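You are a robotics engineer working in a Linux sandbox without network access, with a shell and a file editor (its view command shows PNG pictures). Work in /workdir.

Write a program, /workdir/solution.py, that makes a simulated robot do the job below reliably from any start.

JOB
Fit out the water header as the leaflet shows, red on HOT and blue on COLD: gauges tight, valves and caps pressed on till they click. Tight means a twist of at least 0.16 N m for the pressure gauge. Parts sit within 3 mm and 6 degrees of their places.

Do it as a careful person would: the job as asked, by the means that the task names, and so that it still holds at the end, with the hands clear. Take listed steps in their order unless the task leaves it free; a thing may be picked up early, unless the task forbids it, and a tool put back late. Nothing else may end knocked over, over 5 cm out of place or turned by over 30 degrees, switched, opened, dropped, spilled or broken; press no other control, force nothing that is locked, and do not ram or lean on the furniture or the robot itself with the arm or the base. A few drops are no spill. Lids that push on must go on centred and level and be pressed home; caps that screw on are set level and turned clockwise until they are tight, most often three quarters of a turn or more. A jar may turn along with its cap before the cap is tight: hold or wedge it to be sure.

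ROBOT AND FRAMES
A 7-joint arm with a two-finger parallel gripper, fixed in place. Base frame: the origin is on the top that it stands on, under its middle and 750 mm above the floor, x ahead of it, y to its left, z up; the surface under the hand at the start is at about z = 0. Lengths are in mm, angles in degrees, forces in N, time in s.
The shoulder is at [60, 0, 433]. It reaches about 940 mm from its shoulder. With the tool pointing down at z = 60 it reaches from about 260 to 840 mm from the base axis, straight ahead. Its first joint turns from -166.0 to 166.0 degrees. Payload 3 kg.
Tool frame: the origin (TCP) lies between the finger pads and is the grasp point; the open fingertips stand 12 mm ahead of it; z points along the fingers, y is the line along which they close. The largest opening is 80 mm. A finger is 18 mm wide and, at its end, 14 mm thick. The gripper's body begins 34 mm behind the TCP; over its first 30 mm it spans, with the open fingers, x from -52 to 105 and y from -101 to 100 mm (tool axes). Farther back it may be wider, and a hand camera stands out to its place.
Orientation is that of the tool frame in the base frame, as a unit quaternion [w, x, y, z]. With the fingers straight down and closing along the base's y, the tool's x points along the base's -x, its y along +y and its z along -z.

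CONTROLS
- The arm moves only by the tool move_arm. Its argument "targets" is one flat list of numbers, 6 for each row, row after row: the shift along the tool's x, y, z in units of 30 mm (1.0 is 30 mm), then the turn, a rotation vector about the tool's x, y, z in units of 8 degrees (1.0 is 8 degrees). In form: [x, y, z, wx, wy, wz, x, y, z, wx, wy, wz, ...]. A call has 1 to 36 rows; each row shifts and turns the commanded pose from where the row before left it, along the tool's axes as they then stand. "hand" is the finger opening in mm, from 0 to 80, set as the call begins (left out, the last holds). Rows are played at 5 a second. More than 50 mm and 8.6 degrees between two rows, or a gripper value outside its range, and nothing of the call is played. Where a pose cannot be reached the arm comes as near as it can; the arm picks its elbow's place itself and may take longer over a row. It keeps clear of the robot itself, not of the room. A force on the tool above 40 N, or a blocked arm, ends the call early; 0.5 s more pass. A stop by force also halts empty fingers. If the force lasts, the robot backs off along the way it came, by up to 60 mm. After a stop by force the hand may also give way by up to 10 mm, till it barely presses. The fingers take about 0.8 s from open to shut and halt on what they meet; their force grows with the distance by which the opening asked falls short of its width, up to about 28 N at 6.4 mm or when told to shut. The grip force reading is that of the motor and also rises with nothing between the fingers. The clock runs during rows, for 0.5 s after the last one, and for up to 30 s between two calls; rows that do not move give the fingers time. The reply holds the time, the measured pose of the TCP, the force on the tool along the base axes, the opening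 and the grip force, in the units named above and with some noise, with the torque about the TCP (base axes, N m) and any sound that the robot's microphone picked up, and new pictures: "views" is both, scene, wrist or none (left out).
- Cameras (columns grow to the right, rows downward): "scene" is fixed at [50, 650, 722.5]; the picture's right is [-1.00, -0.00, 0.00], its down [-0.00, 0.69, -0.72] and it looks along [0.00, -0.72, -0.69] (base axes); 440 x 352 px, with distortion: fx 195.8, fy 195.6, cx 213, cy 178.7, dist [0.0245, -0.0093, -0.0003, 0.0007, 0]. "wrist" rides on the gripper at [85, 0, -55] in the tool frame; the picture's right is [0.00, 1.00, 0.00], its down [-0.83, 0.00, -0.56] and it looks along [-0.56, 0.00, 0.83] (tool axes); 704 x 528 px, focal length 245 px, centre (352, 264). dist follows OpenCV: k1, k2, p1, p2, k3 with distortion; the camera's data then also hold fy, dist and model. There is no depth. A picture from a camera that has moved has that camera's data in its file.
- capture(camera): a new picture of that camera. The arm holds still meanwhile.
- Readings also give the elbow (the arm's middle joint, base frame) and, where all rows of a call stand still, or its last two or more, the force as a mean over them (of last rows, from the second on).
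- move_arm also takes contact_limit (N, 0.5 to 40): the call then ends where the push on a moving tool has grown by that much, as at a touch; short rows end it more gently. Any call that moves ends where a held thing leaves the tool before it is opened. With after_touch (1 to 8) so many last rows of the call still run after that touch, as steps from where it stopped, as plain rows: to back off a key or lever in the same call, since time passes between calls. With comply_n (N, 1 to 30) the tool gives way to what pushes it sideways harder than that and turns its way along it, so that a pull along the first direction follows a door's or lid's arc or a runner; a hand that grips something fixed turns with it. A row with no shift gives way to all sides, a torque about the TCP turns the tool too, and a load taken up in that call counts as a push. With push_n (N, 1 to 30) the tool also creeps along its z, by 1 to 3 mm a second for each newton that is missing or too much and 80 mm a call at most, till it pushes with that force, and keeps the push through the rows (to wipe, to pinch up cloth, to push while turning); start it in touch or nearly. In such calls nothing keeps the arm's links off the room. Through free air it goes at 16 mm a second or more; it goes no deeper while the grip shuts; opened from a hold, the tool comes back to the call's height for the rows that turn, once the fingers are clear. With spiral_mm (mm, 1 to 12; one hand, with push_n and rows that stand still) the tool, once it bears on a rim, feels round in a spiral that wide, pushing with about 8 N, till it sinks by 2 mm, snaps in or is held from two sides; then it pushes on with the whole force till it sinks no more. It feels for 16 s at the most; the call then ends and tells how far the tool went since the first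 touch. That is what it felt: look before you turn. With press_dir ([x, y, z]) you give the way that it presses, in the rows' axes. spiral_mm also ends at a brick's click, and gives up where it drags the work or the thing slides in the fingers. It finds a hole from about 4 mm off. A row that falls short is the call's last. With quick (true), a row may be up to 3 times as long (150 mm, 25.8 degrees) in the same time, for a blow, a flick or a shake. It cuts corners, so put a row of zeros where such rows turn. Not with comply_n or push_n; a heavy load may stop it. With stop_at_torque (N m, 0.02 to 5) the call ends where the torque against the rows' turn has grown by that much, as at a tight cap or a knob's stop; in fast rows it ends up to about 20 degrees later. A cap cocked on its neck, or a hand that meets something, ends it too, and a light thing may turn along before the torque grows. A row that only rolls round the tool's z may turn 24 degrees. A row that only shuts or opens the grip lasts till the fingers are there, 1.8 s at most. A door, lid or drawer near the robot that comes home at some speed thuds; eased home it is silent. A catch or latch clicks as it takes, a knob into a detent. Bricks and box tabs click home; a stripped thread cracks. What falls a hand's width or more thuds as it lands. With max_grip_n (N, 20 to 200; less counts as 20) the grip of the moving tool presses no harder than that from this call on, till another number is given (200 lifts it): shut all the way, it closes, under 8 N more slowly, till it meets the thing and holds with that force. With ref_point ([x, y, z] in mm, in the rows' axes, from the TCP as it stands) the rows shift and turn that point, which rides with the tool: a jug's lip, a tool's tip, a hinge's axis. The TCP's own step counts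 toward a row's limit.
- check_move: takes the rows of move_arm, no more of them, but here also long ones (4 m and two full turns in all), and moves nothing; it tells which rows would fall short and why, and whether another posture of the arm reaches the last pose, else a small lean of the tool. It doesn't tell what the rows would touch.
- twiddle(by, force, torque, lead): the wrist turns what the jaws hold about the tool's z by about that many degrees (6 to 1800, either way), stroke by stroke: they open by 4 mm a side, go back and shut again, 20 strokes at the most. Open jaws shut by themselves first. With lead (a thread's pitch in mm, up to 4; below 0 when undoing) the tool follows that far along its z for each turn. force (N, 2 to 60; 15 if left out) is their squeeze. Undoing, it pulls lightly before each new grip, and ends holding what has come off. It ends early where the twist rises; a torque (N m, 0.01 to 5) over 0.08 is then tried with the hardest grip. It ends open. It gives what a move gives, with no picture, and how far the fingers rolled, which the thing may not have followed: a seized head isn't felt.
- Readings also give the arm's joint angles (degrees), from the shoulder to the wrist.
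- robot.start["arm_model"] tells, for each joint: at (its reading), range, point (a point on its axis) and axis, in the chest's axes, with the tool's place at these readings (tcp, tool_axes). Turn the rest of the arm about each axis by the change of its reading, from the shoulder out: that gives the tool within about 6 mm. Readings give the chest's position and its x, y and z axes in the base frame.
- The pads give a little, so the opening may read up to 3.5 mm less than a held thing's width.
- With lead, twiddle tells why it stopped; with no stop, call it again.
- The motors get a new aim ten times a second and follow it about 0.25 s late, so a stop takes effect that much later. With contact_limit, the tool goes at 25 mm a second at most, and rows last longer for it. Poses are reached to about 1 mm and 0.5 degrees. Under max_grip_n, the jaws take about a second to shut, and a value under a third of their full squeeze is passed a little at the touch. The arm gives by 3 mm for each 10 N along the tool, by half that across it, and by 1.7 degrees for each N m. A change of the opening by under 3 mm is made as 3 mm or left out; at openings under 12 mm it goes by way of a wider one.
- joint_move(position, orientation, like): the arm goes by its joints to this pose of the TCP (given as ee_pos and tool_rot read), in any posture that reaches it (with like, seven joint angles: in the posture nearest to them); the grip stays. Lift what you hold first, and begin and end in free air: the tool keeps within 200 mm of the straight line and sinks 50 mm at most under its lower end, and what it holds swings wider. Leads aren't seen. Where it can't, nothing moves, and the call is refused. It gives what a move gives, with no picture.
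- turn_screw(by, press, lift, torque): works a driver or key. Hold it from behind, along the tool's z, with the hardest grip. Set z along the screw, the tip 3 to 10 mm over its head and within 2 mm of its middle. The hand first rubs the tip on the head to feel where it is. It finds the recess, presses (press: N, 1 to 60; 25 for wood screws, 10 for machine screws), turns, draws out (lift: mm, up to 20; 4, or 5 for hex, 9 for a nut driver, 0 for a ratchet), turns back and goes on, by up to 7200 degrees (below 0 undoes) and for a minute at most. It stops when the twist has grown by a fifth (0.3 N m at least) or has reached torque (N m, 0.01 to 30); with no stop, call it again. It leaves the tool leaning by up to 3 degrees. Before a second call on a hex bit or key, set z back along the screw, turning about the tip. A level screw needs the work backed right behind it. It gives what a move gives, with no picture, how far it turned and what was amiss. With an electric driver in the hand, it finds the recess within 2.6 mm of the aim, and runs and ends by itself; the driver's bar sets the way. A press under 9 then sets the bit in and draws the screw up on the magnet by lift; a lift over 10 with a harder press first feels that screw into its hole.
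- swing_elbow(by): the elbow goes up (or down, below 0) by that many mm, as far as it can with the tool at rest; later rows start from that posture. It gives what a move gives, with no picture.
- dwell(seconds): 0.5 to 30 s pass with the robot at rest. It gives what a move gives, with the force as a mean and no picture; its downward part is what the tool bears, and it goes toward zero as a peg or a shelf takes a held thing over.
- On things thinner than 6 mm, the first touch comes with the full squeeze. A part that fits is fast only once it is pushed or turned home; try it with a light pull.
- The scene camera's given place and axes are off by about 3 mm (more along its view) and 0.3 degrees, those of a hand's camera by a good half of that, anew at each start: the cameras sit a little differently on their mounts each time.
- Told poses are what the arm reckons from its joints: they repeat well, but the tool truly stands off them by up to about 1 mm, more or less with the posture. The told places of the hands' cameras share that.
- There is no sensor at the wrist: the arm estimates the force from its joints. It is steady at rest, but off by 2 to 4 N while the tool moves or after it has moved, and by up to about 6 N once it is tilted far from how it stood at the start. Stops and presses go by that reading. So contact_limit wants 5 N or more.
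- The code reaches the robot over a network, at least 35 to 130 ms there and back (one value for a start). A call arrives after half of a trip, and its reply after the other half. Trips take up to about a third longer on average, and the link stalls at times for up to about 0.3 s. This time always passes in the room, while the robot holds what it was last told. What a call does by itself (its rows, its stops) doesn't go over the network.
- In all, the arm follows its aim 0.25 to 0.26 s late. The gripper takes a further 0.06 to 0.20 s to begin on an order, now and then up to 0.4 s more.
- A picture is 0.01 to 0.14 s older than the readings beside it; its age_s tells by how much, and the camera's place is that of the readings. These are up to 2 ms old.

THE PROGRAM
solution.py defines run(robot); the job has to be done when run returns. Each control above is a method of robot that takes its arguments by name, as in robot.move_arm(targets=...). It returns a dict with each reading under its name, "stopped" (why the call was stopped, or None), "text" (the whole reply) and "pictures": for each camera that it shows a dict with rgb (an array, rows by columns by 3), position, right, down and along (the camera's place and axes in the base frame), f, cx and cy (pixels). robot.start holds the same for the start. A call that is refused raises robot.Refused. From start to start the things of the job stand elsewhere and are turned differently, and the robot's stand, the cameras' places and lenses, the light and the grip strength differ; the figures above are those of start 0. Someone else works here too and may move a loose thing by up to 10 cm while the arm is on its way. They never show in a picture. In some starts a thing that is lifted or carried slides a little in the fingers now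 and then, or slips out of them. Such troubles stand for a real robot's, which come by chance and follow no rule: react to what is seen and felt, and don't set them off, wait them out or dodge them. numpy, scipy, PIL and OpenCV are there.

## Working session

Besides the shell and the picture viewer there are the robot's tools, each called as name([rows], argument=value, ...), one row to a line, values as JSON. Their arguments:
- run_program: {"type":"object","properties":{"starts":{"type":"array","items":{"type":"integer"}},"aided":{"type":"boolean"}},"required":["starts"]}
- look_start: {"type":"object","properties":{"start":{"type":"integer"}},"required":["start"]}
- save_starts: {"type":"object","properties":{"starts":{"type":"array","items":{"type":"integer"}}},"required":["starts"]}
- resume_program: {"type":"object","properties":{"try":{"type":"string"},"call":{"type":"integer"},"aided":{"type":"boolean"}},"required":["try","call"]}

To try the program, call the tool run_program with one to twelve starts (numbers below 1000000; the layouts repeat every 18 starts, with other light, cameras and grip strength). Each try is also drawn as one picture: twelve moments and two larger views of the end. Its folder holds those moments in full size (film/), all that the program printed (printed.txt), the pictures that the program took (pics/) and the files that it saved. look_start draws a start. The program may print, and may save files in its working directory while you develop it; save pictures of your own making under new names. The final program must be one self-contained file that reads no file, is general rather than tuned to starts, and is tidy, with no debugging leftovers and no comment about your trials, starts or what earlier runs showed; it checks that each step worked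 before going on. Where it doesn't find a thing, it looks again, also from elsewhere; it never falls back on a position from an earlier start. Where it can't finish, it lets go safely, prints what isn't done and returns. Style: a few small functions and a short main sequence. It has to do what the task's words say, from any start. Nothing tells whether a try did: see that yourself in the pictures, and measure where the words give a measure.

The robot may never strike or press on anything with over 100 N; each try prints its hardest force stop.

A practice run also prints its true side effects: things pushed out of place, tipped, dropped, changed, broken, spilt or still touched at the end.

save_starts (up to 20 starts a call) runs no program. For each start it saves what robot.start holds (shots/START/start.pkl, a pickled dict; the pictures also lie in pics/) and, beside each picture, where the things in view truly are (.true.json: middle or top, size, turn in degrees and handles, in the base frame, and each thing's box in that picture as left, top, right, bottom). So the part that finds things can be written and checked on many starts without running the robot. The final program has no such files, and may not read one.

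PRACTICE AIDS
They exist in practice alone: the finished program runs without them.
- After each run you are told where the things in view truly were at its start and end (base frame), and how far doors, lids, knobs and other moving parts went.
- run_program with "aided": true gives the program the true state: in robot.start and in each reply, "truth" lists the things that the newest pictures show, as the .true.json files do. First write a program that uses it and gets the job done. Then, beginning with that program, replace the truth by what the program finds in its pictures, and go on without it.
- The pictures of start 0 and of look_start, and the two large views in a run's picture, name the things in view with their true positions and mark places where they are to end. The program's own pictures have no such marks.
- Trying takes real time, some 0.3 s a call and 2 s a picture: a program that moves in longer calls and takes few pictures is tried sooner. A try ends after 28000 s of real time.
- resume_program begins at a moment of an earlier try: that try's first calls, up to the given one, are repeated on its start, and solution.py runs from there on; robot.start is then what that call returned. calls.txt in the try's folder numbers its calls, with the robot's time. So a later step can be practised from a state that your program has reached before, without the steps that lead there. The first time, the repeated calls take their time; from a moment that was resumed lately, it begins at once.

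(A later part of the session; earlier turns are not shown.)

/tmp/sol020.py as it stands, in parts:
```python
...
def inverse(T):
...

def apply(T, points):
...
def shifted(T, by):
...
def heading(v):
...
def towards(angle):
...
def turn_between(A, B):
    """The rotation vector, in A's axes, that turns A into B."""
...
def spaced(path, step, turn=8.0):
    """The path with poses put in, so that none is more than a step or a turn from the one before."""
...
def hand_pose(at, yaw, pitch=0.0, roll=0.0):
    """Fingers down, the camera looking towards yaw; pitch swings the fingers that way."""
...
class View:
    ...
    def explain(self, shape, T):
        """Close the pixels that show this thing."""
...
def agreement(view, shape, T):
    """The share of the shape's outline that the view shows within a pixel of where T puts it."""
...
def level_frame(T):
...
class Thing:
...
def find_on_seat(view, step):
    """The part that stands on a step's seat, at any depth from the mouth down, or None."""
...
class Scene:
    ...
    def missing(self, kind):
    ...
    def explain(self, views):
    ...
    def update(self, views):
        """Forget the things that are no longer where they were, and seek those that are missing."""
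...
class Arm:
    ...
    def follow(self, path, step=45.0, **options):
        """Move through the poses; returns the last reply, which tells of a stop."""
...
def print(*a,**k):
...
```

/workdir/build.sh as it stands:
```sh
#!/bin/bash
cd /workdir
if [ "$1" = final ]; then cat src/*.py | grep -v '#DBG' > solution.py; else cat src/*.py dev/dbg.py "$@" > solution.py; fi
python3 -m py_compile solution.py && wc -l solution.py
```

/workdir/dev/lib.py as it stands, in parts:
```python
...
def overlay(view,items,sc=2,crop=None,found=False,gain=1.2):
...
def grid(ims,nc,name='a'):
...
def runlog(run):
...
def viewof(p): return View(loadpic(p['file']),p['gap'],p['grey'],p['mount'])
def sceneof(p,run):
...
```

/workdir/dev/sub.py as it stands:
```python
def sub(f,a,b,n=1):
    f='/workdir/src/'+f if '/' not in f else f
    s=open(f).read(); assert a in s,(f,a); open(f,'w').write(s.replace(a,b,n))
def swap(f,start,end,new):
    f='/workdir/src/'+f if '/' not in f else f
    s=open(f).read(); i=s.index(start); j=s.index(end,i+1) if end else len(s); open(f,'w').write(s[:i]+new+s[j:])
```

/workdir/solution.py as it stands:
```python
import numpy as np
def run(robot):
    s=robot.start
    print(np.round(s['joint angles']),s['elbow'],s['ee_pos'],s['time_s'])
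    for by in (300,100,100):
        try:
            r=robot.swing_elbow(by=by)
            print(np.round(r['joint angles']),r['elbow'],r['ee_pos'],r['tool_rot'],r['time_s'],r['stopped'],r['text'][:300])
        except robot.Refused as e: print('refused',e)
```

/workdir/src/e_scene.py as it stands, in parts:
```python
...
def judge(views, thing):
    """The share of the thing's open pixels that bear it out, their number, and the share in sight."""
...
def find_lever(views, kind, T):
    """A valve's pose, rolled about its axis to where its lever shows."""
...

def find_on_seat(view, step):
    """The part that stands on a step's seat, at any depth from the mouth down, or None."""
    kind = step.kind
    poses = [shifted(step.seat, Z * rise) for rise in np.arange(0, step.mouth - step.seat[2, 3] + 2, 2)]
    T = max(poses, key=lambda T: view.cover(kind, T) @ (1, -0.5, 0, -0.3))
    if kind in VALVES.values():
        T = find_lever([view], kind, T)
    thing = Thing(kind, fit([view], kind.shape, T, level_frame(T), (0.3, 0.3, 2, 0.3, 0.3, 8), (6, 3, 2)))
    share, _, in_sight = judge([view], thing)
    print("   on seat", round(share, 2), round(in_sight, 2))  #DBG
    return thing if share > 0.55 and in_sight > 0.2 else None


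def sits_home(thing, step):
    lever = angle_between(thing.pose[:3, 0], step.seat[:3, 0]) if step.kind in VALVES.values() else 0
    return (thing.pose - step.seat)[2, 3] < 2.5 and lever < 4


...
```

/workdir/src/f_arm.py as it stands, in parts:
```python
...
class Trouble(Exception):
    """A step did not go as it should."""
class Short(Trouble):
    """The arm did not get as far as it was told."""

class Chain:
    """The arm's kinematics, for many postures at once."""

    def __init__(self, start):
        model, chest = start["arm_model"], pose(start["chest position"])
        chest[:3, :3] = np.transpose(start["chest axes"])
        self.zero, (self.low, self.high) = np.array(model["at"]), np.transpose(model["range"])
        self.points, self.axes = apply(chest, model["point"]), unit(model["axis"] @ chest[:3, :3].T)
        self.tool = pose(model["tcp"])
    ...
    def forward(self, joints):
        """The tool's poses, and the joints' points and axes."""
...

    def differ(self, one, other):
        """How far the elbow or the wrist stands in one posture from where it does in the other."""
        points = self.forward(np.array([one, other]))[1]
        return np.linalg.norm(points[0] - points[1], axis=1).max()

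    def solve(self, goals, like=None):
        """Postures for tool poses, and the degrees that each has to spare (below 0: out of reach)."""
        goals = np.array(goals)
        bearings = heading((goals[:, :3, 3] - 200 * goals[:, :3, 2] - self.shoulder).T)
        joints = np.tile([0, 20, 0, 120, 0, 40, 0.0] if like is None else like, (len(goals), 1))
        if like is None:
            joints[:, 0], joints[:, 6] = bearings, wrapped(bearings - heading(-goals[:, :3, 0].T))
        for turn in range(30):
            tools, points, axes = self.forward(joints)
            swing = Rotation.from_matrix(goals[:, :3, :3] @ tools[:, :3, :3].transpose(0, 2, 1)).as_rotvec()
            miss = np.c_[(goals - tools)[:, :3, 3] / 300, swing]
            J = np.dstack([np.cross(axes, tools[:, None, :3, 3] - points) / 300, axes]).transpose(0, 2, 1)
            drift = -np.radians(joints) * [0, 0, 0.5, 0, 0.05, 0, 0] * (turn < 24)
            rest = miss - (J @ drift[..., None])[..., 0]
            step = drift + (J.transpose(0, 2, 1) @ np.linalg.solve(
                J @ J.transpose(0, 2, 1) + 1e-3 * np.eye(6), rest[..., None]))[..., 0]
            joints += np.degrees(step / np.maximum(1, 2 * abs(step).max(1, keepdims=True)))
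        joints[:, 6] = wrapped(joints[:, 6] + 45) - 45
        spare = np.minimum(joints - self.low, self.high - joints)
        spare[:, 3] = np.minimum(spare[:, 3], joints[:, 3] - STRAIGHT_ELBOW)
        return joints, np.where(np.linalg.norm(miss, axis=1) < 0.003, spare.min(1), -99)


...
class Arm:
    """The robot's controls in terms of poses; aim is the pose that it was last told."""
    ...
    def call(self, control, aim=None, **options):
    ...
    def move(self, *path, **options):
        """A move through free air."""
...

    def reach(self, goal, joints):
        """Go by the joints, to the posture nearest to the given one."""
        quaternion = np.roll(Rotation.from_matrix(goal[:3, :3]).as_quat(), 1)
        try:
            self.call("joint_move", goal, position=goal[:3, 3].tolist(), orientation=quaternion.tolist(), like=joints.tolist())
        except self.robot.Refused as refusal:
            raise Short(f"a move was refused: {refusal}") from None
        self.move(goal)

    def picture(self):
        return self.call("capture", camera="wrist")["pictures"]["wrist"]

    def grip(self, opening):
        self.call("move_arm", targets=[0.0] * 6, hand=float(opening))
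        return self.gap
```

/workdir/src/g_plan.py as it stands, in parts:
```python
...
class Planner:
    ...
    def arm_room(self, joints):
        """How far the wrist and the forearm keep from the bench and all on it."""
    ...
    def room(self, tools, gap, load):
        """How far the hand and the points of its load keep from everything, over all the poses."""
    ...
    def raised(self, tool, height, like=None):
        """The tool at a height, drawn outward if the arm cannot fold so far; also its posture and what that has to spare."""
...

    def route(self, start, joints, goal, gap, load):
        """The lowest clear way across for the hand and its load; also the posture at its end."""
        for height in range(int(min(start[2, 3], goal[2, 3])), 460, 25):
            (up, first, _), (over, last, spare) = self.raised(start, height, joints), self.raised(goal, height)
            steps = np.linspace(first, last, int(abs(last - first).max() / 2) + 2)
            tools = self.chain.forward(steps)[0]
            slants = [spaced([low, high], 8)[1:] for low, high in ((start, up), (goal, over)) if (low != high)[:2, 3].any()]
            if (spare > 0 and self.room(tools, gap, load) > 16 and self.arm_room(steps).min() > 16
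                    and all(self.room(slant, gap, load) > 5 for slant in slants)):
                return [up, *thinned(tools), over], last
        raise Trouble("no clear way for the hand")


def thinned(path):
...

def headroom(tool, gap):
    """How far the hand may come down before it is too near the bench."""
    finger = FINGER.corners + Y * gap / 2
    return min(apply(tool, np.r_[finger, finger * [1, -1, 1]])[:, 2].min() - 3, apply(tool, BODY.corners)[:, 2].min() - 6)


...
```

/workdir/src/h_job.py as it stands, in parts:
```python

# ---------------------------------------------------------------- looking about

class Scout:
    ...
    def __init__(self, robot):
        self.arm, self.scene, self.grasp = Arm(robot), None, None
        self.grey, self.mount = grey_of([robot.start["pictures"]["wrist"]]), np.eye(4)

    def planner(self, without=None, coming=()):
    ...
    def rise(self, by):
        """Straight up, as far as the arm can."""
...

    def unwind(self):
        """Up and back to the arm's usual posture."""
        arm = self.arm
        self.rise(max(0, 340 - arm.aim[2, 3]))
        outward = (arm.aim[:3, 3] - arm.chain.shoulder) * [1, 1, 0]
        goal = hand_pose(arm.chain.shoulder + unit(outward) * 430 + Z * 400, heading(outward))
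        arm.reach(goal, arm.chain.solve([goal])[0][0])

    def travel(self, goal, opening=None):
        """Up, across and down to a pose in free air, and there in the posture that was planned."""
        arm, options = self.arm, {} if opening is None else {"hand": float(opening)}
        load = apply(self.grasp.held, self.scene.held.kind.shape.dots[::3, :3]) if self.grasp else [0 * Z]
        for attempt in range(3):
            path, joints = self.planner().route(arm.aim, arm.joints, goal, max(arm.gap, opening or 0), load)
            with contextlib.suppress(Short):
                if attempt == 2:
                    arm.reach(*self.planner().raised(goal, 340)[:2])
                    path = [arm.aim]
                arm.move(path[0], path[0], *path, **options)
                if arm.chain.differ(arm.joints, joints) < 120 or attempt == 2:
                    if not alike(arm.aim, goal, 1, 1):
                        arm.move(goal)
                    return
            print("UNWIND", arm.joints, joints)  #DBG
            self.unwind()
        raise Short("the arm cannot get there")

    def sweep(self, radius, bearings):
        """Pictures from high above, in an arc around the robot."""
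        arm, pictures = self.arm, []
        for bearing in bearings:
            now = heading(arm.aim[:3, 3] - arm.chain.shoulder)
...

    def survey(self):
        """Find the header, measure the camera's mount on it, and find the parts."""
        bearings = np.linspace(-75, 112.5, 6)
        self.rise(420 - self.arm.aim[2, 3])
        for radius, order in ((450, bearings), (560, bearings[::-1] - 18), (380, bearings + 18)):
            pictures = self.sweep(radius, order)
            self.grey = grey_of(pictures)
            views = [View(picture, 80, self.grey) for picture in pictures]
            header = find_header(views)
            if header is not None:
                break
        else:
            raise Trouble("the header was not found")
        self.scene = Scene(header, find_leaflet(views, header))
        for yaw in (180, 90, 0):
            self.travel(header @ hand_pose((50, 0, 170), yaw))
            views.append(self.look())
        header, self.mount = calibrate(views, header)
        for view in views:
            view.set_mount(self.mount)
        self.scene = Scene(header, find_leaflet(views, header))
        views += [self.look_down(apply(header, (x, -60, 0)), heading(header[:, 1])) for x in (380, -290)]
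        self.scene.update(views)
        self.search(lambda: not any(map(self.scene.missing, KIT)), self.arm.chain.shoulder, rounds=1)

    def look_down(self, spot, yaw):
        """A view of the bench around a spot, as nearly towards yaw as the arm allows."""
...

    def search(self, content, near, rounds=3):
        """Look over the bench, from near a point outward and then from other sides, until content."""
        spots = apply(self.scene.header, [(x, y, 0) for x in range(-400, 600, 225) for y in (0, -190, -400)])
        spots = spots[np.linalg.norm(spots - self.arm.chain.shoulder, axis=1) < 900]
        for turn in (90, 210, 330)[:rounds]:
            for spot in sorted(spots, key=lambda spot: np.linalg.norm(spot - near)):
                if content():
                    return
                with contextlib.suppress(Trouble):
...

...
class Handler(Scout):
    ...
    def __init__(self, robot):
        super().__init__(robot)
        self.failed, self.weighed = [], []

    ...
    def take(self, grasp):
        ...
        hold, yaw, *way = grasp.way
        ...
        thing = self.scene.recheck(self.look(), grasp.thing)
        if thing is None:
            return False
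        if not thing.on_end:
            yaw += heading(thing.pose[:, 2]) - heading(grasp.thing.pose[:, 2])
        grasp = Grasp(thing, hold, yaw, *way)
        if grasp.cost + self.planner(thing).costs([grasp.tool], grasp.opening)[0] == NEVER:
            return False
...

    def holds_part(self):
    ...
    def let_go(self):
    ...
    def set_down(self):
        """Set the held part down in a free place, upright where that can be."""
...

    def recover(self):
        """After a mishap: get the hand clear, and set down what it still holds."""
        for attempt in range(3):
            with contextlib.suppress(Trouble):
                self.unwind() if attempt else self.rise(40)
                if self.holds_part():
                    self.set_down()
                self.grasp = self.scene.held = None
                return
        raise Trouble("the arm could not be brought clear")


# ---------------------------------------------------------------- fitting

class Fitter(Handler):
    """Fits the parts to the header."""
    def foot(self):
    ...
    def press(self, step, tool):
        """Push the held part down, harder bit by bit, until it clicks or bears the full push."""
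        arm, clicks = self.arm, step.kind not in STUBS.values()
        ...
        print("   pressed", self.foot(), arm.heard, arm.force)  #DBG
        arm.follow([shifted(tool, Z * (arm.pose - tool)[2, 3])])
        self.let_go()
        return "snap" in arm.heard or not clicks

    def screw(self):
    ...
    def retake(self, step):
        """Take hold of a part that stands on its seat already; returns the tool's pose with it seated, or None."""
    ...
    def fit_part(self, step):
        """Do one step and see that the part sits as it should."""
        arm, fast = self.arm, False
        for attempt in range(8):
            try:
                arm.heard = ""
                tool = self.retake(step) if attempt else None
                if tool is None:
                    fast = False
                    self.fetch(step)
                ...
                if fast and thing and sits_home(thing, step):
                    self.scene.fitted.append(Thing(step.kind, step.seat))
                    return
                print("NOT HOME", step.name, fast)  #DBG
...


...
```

```bash
cd /workdir && python3 - <<'E'
exec(open('/workdir/dev/sub.py').read())
swap('f_arm.py','    def reach(self','    def picture','''    def reach(self, goal, joints):
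        """Go by the joints to a pose in the given posture, in legs short enough to be taken straight."""
        postures = np.linspace(self.joints, joints, int(abs(joints - self.joints).max() / 65) + 2)[1:]
        for tool, posture in zip([*self.chain.forward(postures)[0][:-1], goal], postures):
            quaternion = np.roll(Rotation.from_matrix(tool[:3, :3]).as_quat(), 1)
            try:
                stopped = self.call("joint_move", tool, position=tool[:3, 3].tolist(), orientation=quaternion.tolist(),
                                    like=posture.tolist())["stopped"]
            except self.robot.Refused:
                print("REFUSED", self.joints, posture)  #DBG
                self.move(tool)
                stopped = self.call("swing_elbow", by=200)["stopped"]
            if stopped:
                raise Trouble(f"a move was stopped: {stopped}")

''')
swap('g_plan.py','    def route(self','def headroom','''    def route(self, start, joints, goal, gap, load):
        """The lowest clear way across for the hand and its load: its two ends, and the posture at the second."""
        for height in range(int(min(start[2, 3], goal[2, 3])), 460, 25):
            (up, first, _), (over, last, spare) = self.raised(start, height, joints), self.raised(goal, height)
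            steps = np.linspace(first, last, int(abs(last - first).max() / 2) + 2)
            slants = [spaced([low, high], 8)[1:] for low, high in ((start, up), (goal, over)) if (low != high)[:2, 3].any()]
            if (spare > 0 and self.room(self.chain.forward(steps)[0], gap, load) > 16 and self.arm_room(steps).min() > 16
                    and all(self.room(slant, gap, load) > 5 for slant in slants)):
                return up, over, last
        raise Trouble("no clear way for the hand")


''')
swap('h_job.py','    def unwind(self','    def survey','''    def travel(self, goal, opening=None):
        """Up, across and down to a pose in free air, and there in the posture that was planned."""
        arm, options = self.arm, {} if opening is None else {"hand": float(opening)}
        load = apply(self.grasp.held, self.scene.held.kind.shape.dots[::3, :3]) if self.grasp else [0 * Z]
        up, over, joints = self.planner().route(arm.aim, arm.joints, goal, max(arm.gap, opening or 0), load)
        if abs(arm.chain.solve([up], arm.joints)[0][0] - joints).max() < 12:
            arm.move(up, up, over, over, goal, **options)
        else:
            arm.move(up, **options)
            arm.reach(over, joints)
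            arm.move(goal)

    def sweep(self, radius, bearings):
        """Pictures from high above, in an arc around the robot."""
        arm, pictures = self.arm, []
        for bearing in bearings:
            tool = hand_pose(arm.chain.shoulder + towards(bearing) * radius + Z * 400, bearing, -15)
            arm.reach(tool, arm.chain.solve([tool])[0][0])
            arm.grip(80)
            pictures.append(arm.picture())
        return pictures

''')
sub('h_job.py','''        for attempt in range(3):
            with contextlib.suppress(Trouble):
                self.unwind() if attempt else self.rise(40)
''','''        for _ in range(4):
            with contextlib.suppress(Trouble):
                self.rise(40)
''')
sub('h_job.py','self.failed, self.weighed = [], []','self.failed, self.weighed = [], []')
swap('f_arm.py','    def differ(self','    def solve','')
E
grep -n "Short" src/*.py; ./build.sh; cat dev/t19.py
```

```text
src/f_arm.py:9:class Short(Trouble):
src/f_arm.py:117:            raise Short("a move fell short")
1550 solution.py
exec(open('/workdir/dev/lib.py').read())
import time
for n in eval(sys.argv[1]):
    f=f'/workdir/dev/things{n}.pkl'
    S=Scene(CAL[n][0],leaflet(n))
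    if not os.path.exists(f):
        S.update(cviews(n,slice(1,10))); pickle.dump([(t.kind.name,t.pose) for t in S.loose],open(f,'wb'))
    K={k.name:k for k in KIT}; S.loose=[Thing(K[a],T) for a,T in pickle.load(open(f,'rb'))]
    C=Chain(pickle.load(open(f'/workdir/shots/{n}/start.pkl','rb')))
    h=Handler.__new__(Handler); h.scene=S; h.failed=[]; h.arm=type('A',(),{'chain':C})
    ST=steps(S.header)
    t0=time.time(); out=[]
    for t in S.loose:
        if t.kind is RACK: continue
        turn=max(i for i,s in enumerate(ST) if s.kind is t.kind)
        o=h.options(t,ST[turn].seat); later=h.options(t,None,[Thing(s.kind,s.seat) for s in ST[:turn]])
        c=o[0][0]-(8 if t.tilt>45 else 0) if o else 99
        cl=later[0][0] if later else 99
        if c>6 or cl>14: out.append(f'{t.kind.name} h{apply(inverse(S.header),t.centre)[:2].round()} r{np.linalg.norm(t.centre[:2]-[60,0]):.0f}'+(f' c{o[0][0]:.0f} p{o[0][1].way[2]} w{o[0][1].width:.0f} {"D" if o[0][2] else ""}' if o else ' NONE')+f' L{cl:.0f}')
    print(n,len(S.loose),[t.centre[2].round() for t in S.loose if 'stub' in t.kind.name and t.centre[2]<44],round(time.time()-t0,1),' | '.join(out))
```

```bash
cd /workdir && python3 - <<'E'
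exec(open('/workdir/dev/sub.py').read())
swap('f_arm.py','class Short','class Chain','')
sub('f_arm.py','raise Short(','raise Trouble(')
sub('h_job.py','''            arm.grip(80)
            pictures''','''            pictures''')
sub('h_job.py','''        self.rise(420 - self.arm.aim[2, 3])
''','''        self.arm.grip(80)
        self.rise(400 - self.arm.aim[2, 3])
''')
swap('h_job.py','    def search(self','# ------','''    def search(self, content, near, within=np.inf, turns=(90, 210, 330)):
        """Look over the bench, from a point outward and then from other sides, until content."""
        spots = apply(self.scene.header, [(x, y, 0) for x in range(-400, 600, 225) for y in (0, -190, -400)])
        spots = [near, *spots[np.linalg.norm(spots - self.arm.chain.shoulder, axis=1) < 900]]
        for turn, spot in itertools.product(turns, sorted(spots, key=lambda spot: np.linalg.norm(spot - near))):
            if not content() and np.linalg.norm(spot - near) < within:
                with contextlib.suppress(Trouble):
                    self.scene.update([self.look_down(spot, heading(self.scene.header[:, 0]) + turn)])

    def find(self, kind):
        """The loose parts of a kind. What has got away is sought first, since it may be in the hand's way."""
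        def found():
            return [thing for thing in self.scene.loose if thing.kind is kind]

        while self.strays:
            stray, place = self.strays.pop()
            self.search(lambda: not self.scene.missing(stray), place * [1, 1, 0], 220, (90, 250))
        self.search(found, self.arm.aim[:3, 3] * [1, 1, 0])
        if not found():
            raise Trouble(f"no {kind.name} was found")
        return found()


''')
sub('h_job.py','self.search(lambda: not any(map(self.scene.missing, KIT)), self.arm.chain.shoulder, rounds=1)','self.search(lambda: not any(map(self.scene.missing, KIT)), apply(header, -Y * 250), turns=[90])')
sub('h_job.py','self.arm, self.scene, self.grasp = Arm(robot), None, None','self.arm, self.scene, self.grasp, self.strays = Arm(robot), None, None, []')
sub('h_job.py','''        if thing is None:
            return False
        if not thing.on_end''','''        if thing is None:
            print("MOVED", grasp.thing.kind.name, grasp.thing.centre)  #DBG
            self.strays.append((grasp.thing.kind, grasp.thing.centre))
            return False
        if not thing.on_end''')
swap('h_job.py','    def recover(self','# -------','''    def recover(self):
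        """After a mishap: get the hand clear, and set down what it still holds or note where that was lost."""
        for _ in range(4):
            with contextlib.suppress(Trouble):
                self.rise(40)
                if self.holds_part():
                    self.set_down()
                elif self.grasp:
                    self.strays.append((self.scene.held.kind, self.arm.aim[:3, 3]))
                self.grasp = self.scene.held = None
                return
        raise Trouble("the arm could not be brought clear")


''')
sub('h_job.py','''        arm, fast = self.arm, False
        for attempt in range(8):
            try:
                arm.heard = ""
                tool = self.retake(step) if attempt else None
''','''        arm, fast = self.arm, False
        for attempt in range(8):
            try:
                arm.heard = ""
                at_seat = attempt and np.linalg.norm((arm.aim - step.seat)[:2, 3]) < 60
                tool = self.retake(step) if at_seat else None
''')
sub('h_job.py','''                    self.scene.fitted.append(Thing(step.kind, step.seat))
''','''                    self.scene.fitted.append(Thing(step.kind, step.seat))
''')
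E
./build.sh; grep -n -B12 -A12 "NOT HOME" runs/020_start8/log.txt | cut -c1-200
```

```text
1553 solution.py
487- #394 move_arm {} t 932.9 p [ 74.4 -39.  116.3] F [-2.3, 3.8, 2.8] gap 23.2 j [-15  19  16 154 -12  24  12]  
488- #395 move_arm {} t 934.1 p [ 74.4 -39.3 114.1] F [-2.1, 3.6, 5.3] gap 23.2 j [-15  19  15 154 -12  23  12]  
489- #396 move_arm {} t 935.2 p [ 74.3 -39.  112.9] F [-3.7, 3.3, 10.4] gap 23.2 j [-15  20  15 154 -12  23  12]  
490- #397 move_arm {} t 936.4 p [ 74.7 -38.5 111.7] F [-4.4, 5.7, 17.4] gap 23.2 j [-15  20  15 153 -12  23  12]  
491- #398 move_arm {} t 937.5 p [ 74.7 -38.7 108.1] F [-2.8, 5.4, 13.2] gap 23.2 j [-14  21  14 153 -13  22  13]  {'heard': 'snap'}
492-   pressed 56.90463889592291 snap 13.2
493- #399 move_arm {} t 938.5 p [ 74.5 -38.8 108.1] F [-0.2, 2.1, -2.2] gap 23.2 j [-14  20  14 154 -13  22  13]  
494- #400 move_arm {'hand': 43.0} t 940.0 p [ 74.5 -38.7 108.1] F [-0.6, -1.0, 1.0] gap 43.2 j [-14  21  14 154 -13  22  13]  
495- #401 move_arm {} t 941.6 p [ 75.  -39.2 153.3] F [-0.3, -1.0, -1.1] gap 43.2 j [-16  11  18 156  -7  29   9]  
496- #402 picture 67
497-   on seat 0.66 0.89
498-   seen blue valve on COLD outlet 3 [0.61 0.13 3.21] [-0.24  0.01 -0.46]
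499:NOT HOME blue valve on COLD outlet 3 True
500- #403 move_arm {'hand': 43.0} t 943.7 p [ 74.8 -41.1 163.8] F [0.1, -0.3, -0.2] gap 43.2 j [-15   6  16 166 -12   8  13]  
501- #404 picture 68
502-   on seat 0.81 0.91
503- #405 move_arm {} t 944.8 p [ 75.3 -41.8 159.7] F [1.0, 0.4, 0.4] gap 43.2 j [-14   7  14 166 -14   8  15]  
504- #406 move_arm {'contact_limit': 8} t 947.8 p [ 75.6 -41.8 110. ] F [0.6, -0.9, 1.1] gap 43.2 j [  0  20  -2 162 -24  -2  24]  
505- #407 move_arm {'hand': 0.0} t 948.9 p [ 75.1 -41.8 110.2] F [0.5, 1.3, 1.8] gap 23.2 j [  0  20  -2 162 -24  -2  24]  
506- #408 move_arm {} t 949.9 p [ 74.8 -41.9 110.3] F [-1.8, 0.8, 1.7] gap 23.2 j [  2  20  -4 162 -25  -2  23]  
507- #409 move_arm {} t 951.1 p [ 75.  -42.  110.2] F [-3.3, 1.9, 10.8] gap 23.2 j [  2  20  -4 162 -25  -2  23]  
508- #410 move_arm {} t 952.2 p [ 74.9 -41.7 110.1] F [-7.8, 2.8, 20.4] gap 23.2 j [  2  20  -4 162 -25  -2  23]  
509- #411 move_arm {} t 953.4 p [ 74.7 -41.5 110. ] F [-7.8, 3.4, 28.9] gap 23.2 j [  3  20  -4 162 -25  -3  23]  
510- #412 move_arm {} t 954.5 p [ 74.7 -41.3 109.6] F [-9.1, 3.9, 34.2] gap 23.2 j [  3  20  -5 162 -25  -3  23]  
511-   pressed 56.58135807180409  34.2
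--
663- #523 move_arm {} t 1146.6 p [ 75.4 -40.2 192.5] F [-0.9, -0.3, 0.2] gap 15.1 j [-43   3  46 158  -3  34   6]  
664- #524 move_arm {'contact_limit': 7} t 1150.0 p [ 75.1 -40.5 168.8] F [-2.6, -1.4, 1.1] gap 15.1 j [-46  10  46 157 -15  31  14]  
665-   foot 95.79423363222193 mouth 113.5 seat 94.5
666- #525 move_arm {} t 1151.2 p [ 75.1 -39.9 167.8] F [-2.7, -0.8, 10.5] gap 15.1 j [-46  10  46 157 -16  30  15]  
667- #526 move_arm {} t 1152.3 p [ 75.2 -39.  167. ] F [-3.1, -0.2, 17.9] gap 15.1 j [-46  11  46 157 -16  30  15]  
668-   pressed 93.99132180035896  17.9
669- #527 move_arm {} t 1153.3 p [ 75.6 -40.5 168.2] F [-0.2, -0.3, -0.8] gap 15.1 j [-46  10  46 157 -16  30  14]  
670- #528 move_arm {'hand': 34.0} t 1154.2 p [ 75.6 -40.5 168.1] F [-0.3, -0.6, -0.8] gap 34.2 j [-46  10  46 157 -16  30  14]  
671- #529 move_arm {} t 1155.8 p [ 75.7 -40.5 212.7] F [-0.5, -1.2, -0.6] gap 34.2 j [-48  -4  52 158   6  38   0]  
672- #530 picture 87
673-   on seat 0.95 0.53
674-   seen blue stub on COLD outlet 3 [0.61 0.   8.97] [ 0.01  0.6  -7.6 ]
675:NOT HOME blue stub on COLD outlet 3 True
676- #531 move_arm {'hand': 34.0} t 1157.7 p [ 75.6 -42.2 225.6] F [0.4, 0.0, -0.3] gap 34.2 j [-38 -13  49 166  24  24 -13]  
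677- #532 picture 88
678-   on seat 0.93 0.65
679- #533 move_arm {} t 1158.8 p [ 76.2 -43.  218.7] F [0.2, 0.3, 1.1] gap 34.2 j [-40 -11  49 167  23  22 -12]  
680- #534 move_arm {'contact_limit': 8} t 1161.7 p [ 76.5 -42.9 169.1] F [1.3, -0.8, 1.6] gap 34.2 j [-48   7  44 165 -26  11  22]  
681- #535 move_arm {'hand': 0.0} t 1162.9 p [ 76.5 -42.9 169.1] F [1.2, -0.8, 1.6] gap 15.1 j [-48   7  44 165 -26  11  22]  
682- #536 move_arm {} t 1163.8 p [ 76.5 -42.9 169.1] F [1.3, -0.8, 1.5] gap 15.1 j [-48   7  44 165 -26  11  22]  
683- #537 move_arm {} t 1165.0 p [ 76.5 -41.4 168.7] F [-1.3, 1.9, 16.9] gap 15.1 j [-48   7  44 165 -27  11  22]  
684-   pressed 94.81781398936926  16.9
685- #538 move_arm {} t 1165.9 p [ 76.8 -42.5 169.8] F [2.9, 1.8, -0.2] gap 15.1 j [-49   7  45 166 -25  11  21]  
686- #539 move_arm {'hand': 34.0} t 1166.9 p [ 76.8 -42.5 169.7] F [1.6, -0.3, -0.6] gap 33.9 j [-48   7  44 165 -27  11  22]  
687- #540 move_arm {} t 1168.4 p [ 76.9 -43.1 215.3] F [0.5, -0.6, -0.9] gap 33.9 j [-49 -12  61 166  29  22 -16]  
```

```bash
cd /workdir && cat > dev/t34.py <<'E'
exec(open('/workdir/dev/lib.py').read())
run=sys.argv[1]; P=runlog(run); ims=[]
for i in eval(sys.argv[2]):
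    p=P[i-1]; v=viewof(p); S=sceneof(p,run); st=steps(S.header)[len(S.fitted)]
    S.explain([v]); t=find_on_seat(v,st)
    print(i,st.name,t and (inverse(st.seat)@t.pose)[:3,3])
    im=overlay(v,[(st.kind.shape,st.seat)],sc=2,crop=(252,130,452,400)); cv2.putText(im,str(i),(3,16),0,.55,(0,255,255),2); ims.append(im)
grid(ims,4)
E
OMP_NUM_THREADS=1 python3 dev/t34.py 020_start8 '(67,68,87,88)'
```

```text
   on seat 0.66 0.89
67 blue valve on COLD outlet 3 [0.61 0.13 3.21]
   on seat 0.81 0.91
68 blue valve on COLD outlet 3 [0.39 0.05 0.68]
   on seat 0.95 0.53
87 blue stub on COLD outlet 3 [0.61 0.   8.97]
   on seat 0.93 0.65
88 blue stub on COLD outlet 3 [ 0.58 -0.18  0.71]
```

View /workdir/view/a.png

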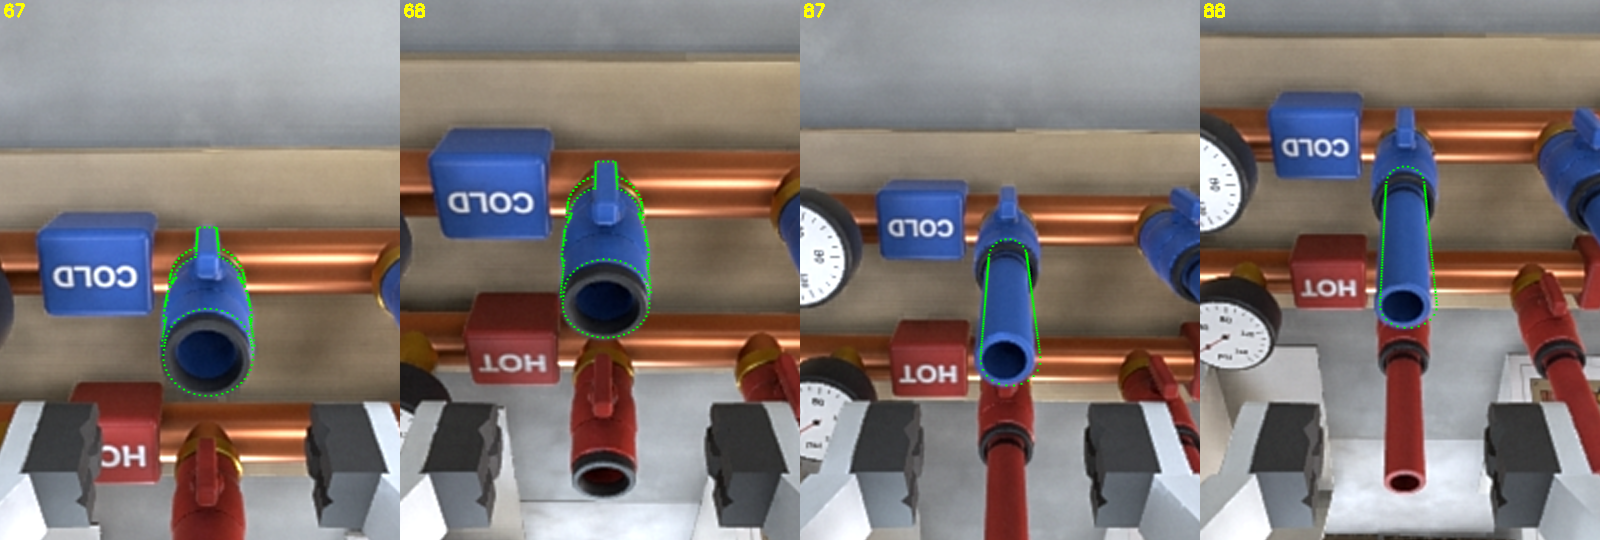

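```bash
cd /workdir && python3 - <<'E'
exec(open('/workdir/dev/sub.py').read())
swap('e_scene.py','def find_on_seat','def sits_home','''def find_on_seat(view, step):
    """The part that stands on a step's seat, at any depth from the mouth down, or None."""
    kind, fits = step.kind, []
    for rise in np.arange(0, step.mouth - step.seat[2, 3] + 2, 4):
        T = shifted(step.seat, Z * rise)
        if kind in VALVES.values():
            T = find_lever([view], kind, T)
        fits.append(fit([view], kind.shape, T, level_frame(T), (0.4, 0.4, 1.5, 0.7, 0.7, 8), (6, 3, 2)))
    thing = Thing(kind, max(fits, key=lambda T: agreement(view, kind.shape, T) - 0.004 * T[2, 3]))
    share, _, in_sight = judge([view], thing)
    print("   on seat", round(share, 2), round(in_sight, 2), round(agreement(view, kind.shape, thing.pose), 2))  #DBG
    return thing if share > 0.55 and in_sight > 0.2 else None


''')
E
cat > dev/t35.py <<'E'
exec(open('/workdir/dev/lib.py').read())
import builtins,re
last=[None]
def print(*a,**k): last[0]=a[1:]
for run in sys.argv[1:]:
    P=runlog(run); L=open(f'/workdir/runs/{run}/log.txt').read().split('\n')
    for a,b in zip(L,L[1:]):
        if 'picture' in a and 'on seat' in b:
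            i=int(a.split()[-1]); p=P[i-1]; v=viewof(p); S=sceneof(p,run); st=steps(S.header)[len(S.fitted)]
            S.explain([v]); t=find_on_seat(v,st)
            builtins.print(run,i,st.name,last[0],t and ((inverse(st.seat)@t.pose)[:3,3],turn_between(st.seat,t.pose)))
E
OMP_NUM_THREADS=1 python3 dev/t35.py 020_start8 020_start5; ./build.sh
```

```text
020_start8 22 gauge on HOT (np.float64(0.81), np.float64(0.92), np.float64(0.9)) (array([ 0.  , -0.41,  0.33]), array([-0.36,  0.06, -1.64]))
020_start8 26 gauge on COLD (np.float64(0.94), np.float64(0.92), np.float64(0.78)) (array([ 0.  , -0.42,  0.61]), array([-0.32, -0.05, -5.43]))
020_start8 33 red valve on HOT outlet 1 (np.float64(0.77), np.float64(0.89), np.float64(0.66)) (array([ 0.31, -0.23, -0.38]), array([-0.04, -0.29, -0.53]))
020_start8 40 red valve on HOT outlet 2 (np.float64(0.77), np.float64(0.88), np.float64(0.65)) (array([0.48, 0.03, 0.07]), array([-0.48, -0.06, -0.16]))
020_start8 47 red valve on HOT outlet 3 (np.float64(0.79), np.float64(0.88), np.float64(0.67)) (array([ 0.55, -0.14, -0.09]), array([-0.22,  0.09,  0.58]))
020_start8 52 blue valve on COLD outlet 1 (np.float64(0.83), np.float64(0.89), np.float64(0.66)) (array([0.69, 0.04, 0.74]), array([-0.36, -0.26, -0.37]))
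020_start8 60 blue valve on COLD outlet 2 (np.float64(0.83), np.float64(0.9), np.float64(0.63)) (array([ 0.7 , -0.24,  0.71]), array([-0.31,  0.17, -0.03]))
020_start8 67 blue valve on COLD outlet 3 (np.float64(0.66), np.float64(0.91), np.float64(0.63)) (array([ 0.75, -0.08,  1.25]), array([-0.63, -0.88, -0.32]))
020_start8 68 blue valve on COLD outlet 3 (np.float64(0.82), np.float64(0.91), np.float64(0.56)) (array([ 0.49, -0.09, -0.22]), array([-0.41, -1.02, -0.85]))
020_start8 69 blue valve on COLD outlet 3 (np.float64(0.82), np.float64(0.91), np.float64(0.56)) (array([ 0.56, -0.22,  0.85]), array([-0.47, -0.99, -0.09]))
020_start8 72 red stub on HOT outlet 1 (np.float64(0.92), np.float64(0.69), np.float64(0.77)) (array([ 0.1 , -0.18,  1.05]), array([0.58, 0.12, 0.83]))
020_start8 75 red stub on HOT outlet 2 (np.float64(0.92), np.float64(0.68), np.float64(0.73)) (array([ 0.08, -0.29,  0.58]), array([0.93, 0.01, 0.76]))
020_start8 78 red stub on HOT outlet 3 (np.float64(0.92), np.float64(0.68), np.float64(0.77)) (array([-0.02, -0.11, -0.34]), array([ 0.17,  0.05, -3.9 ]))
020_start8 81 blue stub on COLD outlet 1 (np.float64(0.93), np.float64(0.67), np.float64(0.76)) (array([-0.06, -0.32,  1.63]), array([0.76, 0.13, 4.42]))
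020_start8 84 blue stub on COLD outlet 2 (np.float64(0.94), np.float64(0.67), np.float64(0.78)) (array([-0.1 , -0.26,  1.92]), array([0.78, 0.09, 4.28]))
020_start8 87 blue stub on COLD outlet 3 (np.float64(0.94), np.float64(0.61), np.float64(0.82)) (array([ 0.46, -0.3 ,  2.59]), array([ 0.89,  0.79, -5.08]))
020_start8 88 blue stub on COLD outlet 3 (np.float64(0.92), np.float64(0.65), np.float64(0.75)) (array([ 0.44, -0.3 ,  1.82]), array([0.83, 0.75, 6.58]))
020_start8 89 blue stub on COLD outlet 3 (np.float64(0.94), np.float64(0.66), np.float64(0.74)) (array([ 0.42, -0.24,  0.27]), array([ 0.35,  1.25, -2.13]))
020_start8 92 cap on HOT outlet 1 (np.float64(0.82), np.float64(0.99), np.float64(0.7)) (array([-0.38, -0.32,  0.82]), array([ 0.12, -0.18, -0.22]))
020_start8 95 cap on HOT outlet 2 (np.float64(0.82), np.float64(0.99), np.float64(0.79)) (array([ 0.52, -0.1 ,  0.37]), array([-0.06,  0.39,  0.63]))
020_start8 98 cap on HOT outlet 3 (np.float64(0.84), np.float64(0.99), np.float64(0.79)) (array([-0.1 , -0.06,  0.56]), array([-0.09,  0.13,  0.02]))
020_start8 101 cap on COLD outlet 1 (np.float64(1.0), np.float64(0.48), np.float64(0.67)) (array([ 0.23, -0.3 ,  1.1 ]), array([0.05, 0.22, 1.27]))
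020_start8 106 cap on COLD outlet 2 (np.float64(0.0), np.float64(0.08), np.float64(0.08)) None
020_start8 110 cap on COLD outlet 2 (np.float64(0.89), np.float64(0.54), np.float64(0.76)) (array([ 0.14, -0.2 ,  1.06]), array([ 0.32,  0.28, -2.39]))
020_start8 115 cap on COLD outlet 3 (np.float64(1.0), np.float64(0.45), np.float64(0.7)) (array([ 0.52, -0.2 ,  1.97]), array([0.01, 0.29, 0.98]))
020_start5 20 gauge on HOT (np.float64(0.93), np.float64(0.94), np.float64(0.7)) (array([-0.18,  0.12,  0.4 ]), array([ 0.08,  0.07, -0.85]))
020_start5 26 gauge on COLD (np.float64(0.85), np.float64(0.97), np.float64(0.77)) (array([ 0.11, -0.01,  0.19]), array([ 0.2 ,  0.18, -0.5 ]))
020_start5 31 red valve on HOT outlet 1 (np.float64(0.9), np.float64(0.88), np.float64(0.62)) (array([ 0.1 , -0.1 , -0.86]), array([ 0.05, -0.36,  0.32]))
020_start5 38 red valve on HOT outlet 2 (np.float64(0.87), np.float64(0.88), np.float64(0.6)) (array([ 0.15, -0.04, -0.52]), array([-0.42, -0.46, -0.43]))
020_start5 45 red valve on HOT outlet 3 (np.float64(0.9), np.float64(0.89), np.float64(0.57)) (array([ 0.17,  0.  , -0.99]), array([-0.27, -0.32,  0.36]))
020_start5 50 blue valve on COLD outlet 1 (np.float64(0.87), np.float64(0.9), np.float64(0.54)) (array([ 0.55, -0.  ,  0.59]), array([-0.22,  0.11, -0.01]))
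020_start5 55 blue valve on COLD outlet 2 (np.float64(0.87), np.float64(0.92), np.float64(0.66)) (array([0.5 , 0.04, 0.14]), array([ 0.05, -0.18,  1.07]))
020_start5 60 blue valve on COLD outlet 3 (np.float64(0.0), np.float64(0.0), np.float64(0.0)) None
020_start5 63 blue valve on COLD outlet 3 (np.float64(0.83), np.float64(0.91), np.float64(0.62)) (array([0.64, 0.04, 0.93]), array([-0.07,  0.59,  0.28]))
020_start5 66 red stub on HOT outlet 1 (np.float64(0.91), np.float64(0.68), np.float64(0.69)) (array([ 0.04, -0.39,  0.63]), array([1.24, 0.08, 4.66]))
020_start5 69 red stub on HOT outlet 2 (np.float64(0.94), np.float64(0.7), np.float64(0.73)) (array([ 0.1 , -0.22,  1.42]), array([ 0.7 ,  0.05, -0.06]))
020_start5 72 red stub on HOT outlet 3 (np.float64(0.91), np.float64(0.69), np.float64(0.69)) (array([ 0.1 , -0.31,  0.97]), array([ 0.91,  0.17, -0.69]))
020_start5 75 blue stub on COLD outlet 1 (np.float64(0.89), np.float64(0.63), np.float64(0.68)) (array([-0.29, -0.03,  0.4 ]), array([-0.07, -0.45,  5.74]))
020_start5 78 blue stub on COLD outlet 2 (np.float64(0.83), np.float64(0.64), np.float64(0.64)) (array([-0.03, -0.28,  2.94]), array([ 0.76, -0.18, -4.65]))
020_start5 81 blue stub on COLD outlet 3 (np.float64(0.94), np.float64(0.69), np.float64(0.69)) (array([ 0.05, -0.27,  1.66]), array([ 0.43,  0.12, -3.76]))
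020_start5 84 cap on HOT outlet 1 (np.float64(0.77), np.float64(0.99), np.float64(0.64)) (array([-0.24, -0.01,  0.39]), array([-0.11, -0.08, -1.32]))
020_start5 87 cap on HOT outlet 2 (np.float64(0.78), np.float64(0.98), np.float64(0.52)) (array([-0.14, -0.2 ,  1.18]), array([ 0.1 ,  0.02, -2.34]))
020_start5 90 cap on HOT outlet 3 (np.float64(0.83), np.float64(0.98), np.float64(0.71)) (array([ 0.07, -0.09,  0.48]), array([ 0.09,  0.16, -4.14]))
020_start5 94 cap on COLD outlet 1 (np.float64(0.0), np.float64(0.09), np.float64(0.1)) None
020_start5 98 cap on COLD outlet 1 (np.float64(0.0), np.float64(0.09), np.float64(0.07)) None
020_start5 102 cap on COLD outlet 1 (np.float64(0.0), np.float64(0.1), np.float64(0.08)) None
020_start5 107 cap on COLD outlet 1 (np.float64(0.0), np.float64(0.1), np.float64(0.09)) None
020_start5 115 cap on COLD outlet 1 (np.float64(0.0), np.float64(0.1), np.float64(0.09)) None
020_start5 120 cap on COLD outlet 1 (np.float64(0.0), np.float64(0.09), np.float64(0.08)) None
020_start5 125 cap on COLD outlet 1 (np.float64(0.0), np.float64(0.1), np.float64(0.06)) None
1554 solution.py
```

```bash
cd /workdir && python3 - <<'E'
exec(open('/workdir/dev/sub.py').read())
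sub('e_scene.py','[2, 3] < 2.5 and lever','[2, 3] < 4 and lever')
sub('h_job.py','''        arm.follow([shifted(tool, Z * (arm.pose - tool)[2, 3])])
        self.let_go()
        return "snap" in arm.heard or not clicks
''','''        home = "snap" in arm.heard or self.foot() < step.seat[2, 3] + 2.5
        arm.follow([shifted(tool, Z * (arm.pose - tool)[2, 3])])
        self.let_go()
        return home
''')
sub('h_job.py','"""Push the held part down, harder bit by bit, until it clicks or bears the full push."""','"""Push the held part down, harder bit by bit, until it clicks or bears the full push; True if it is home."""')
E
./build.sh
```

```text
1555 solution.py
```

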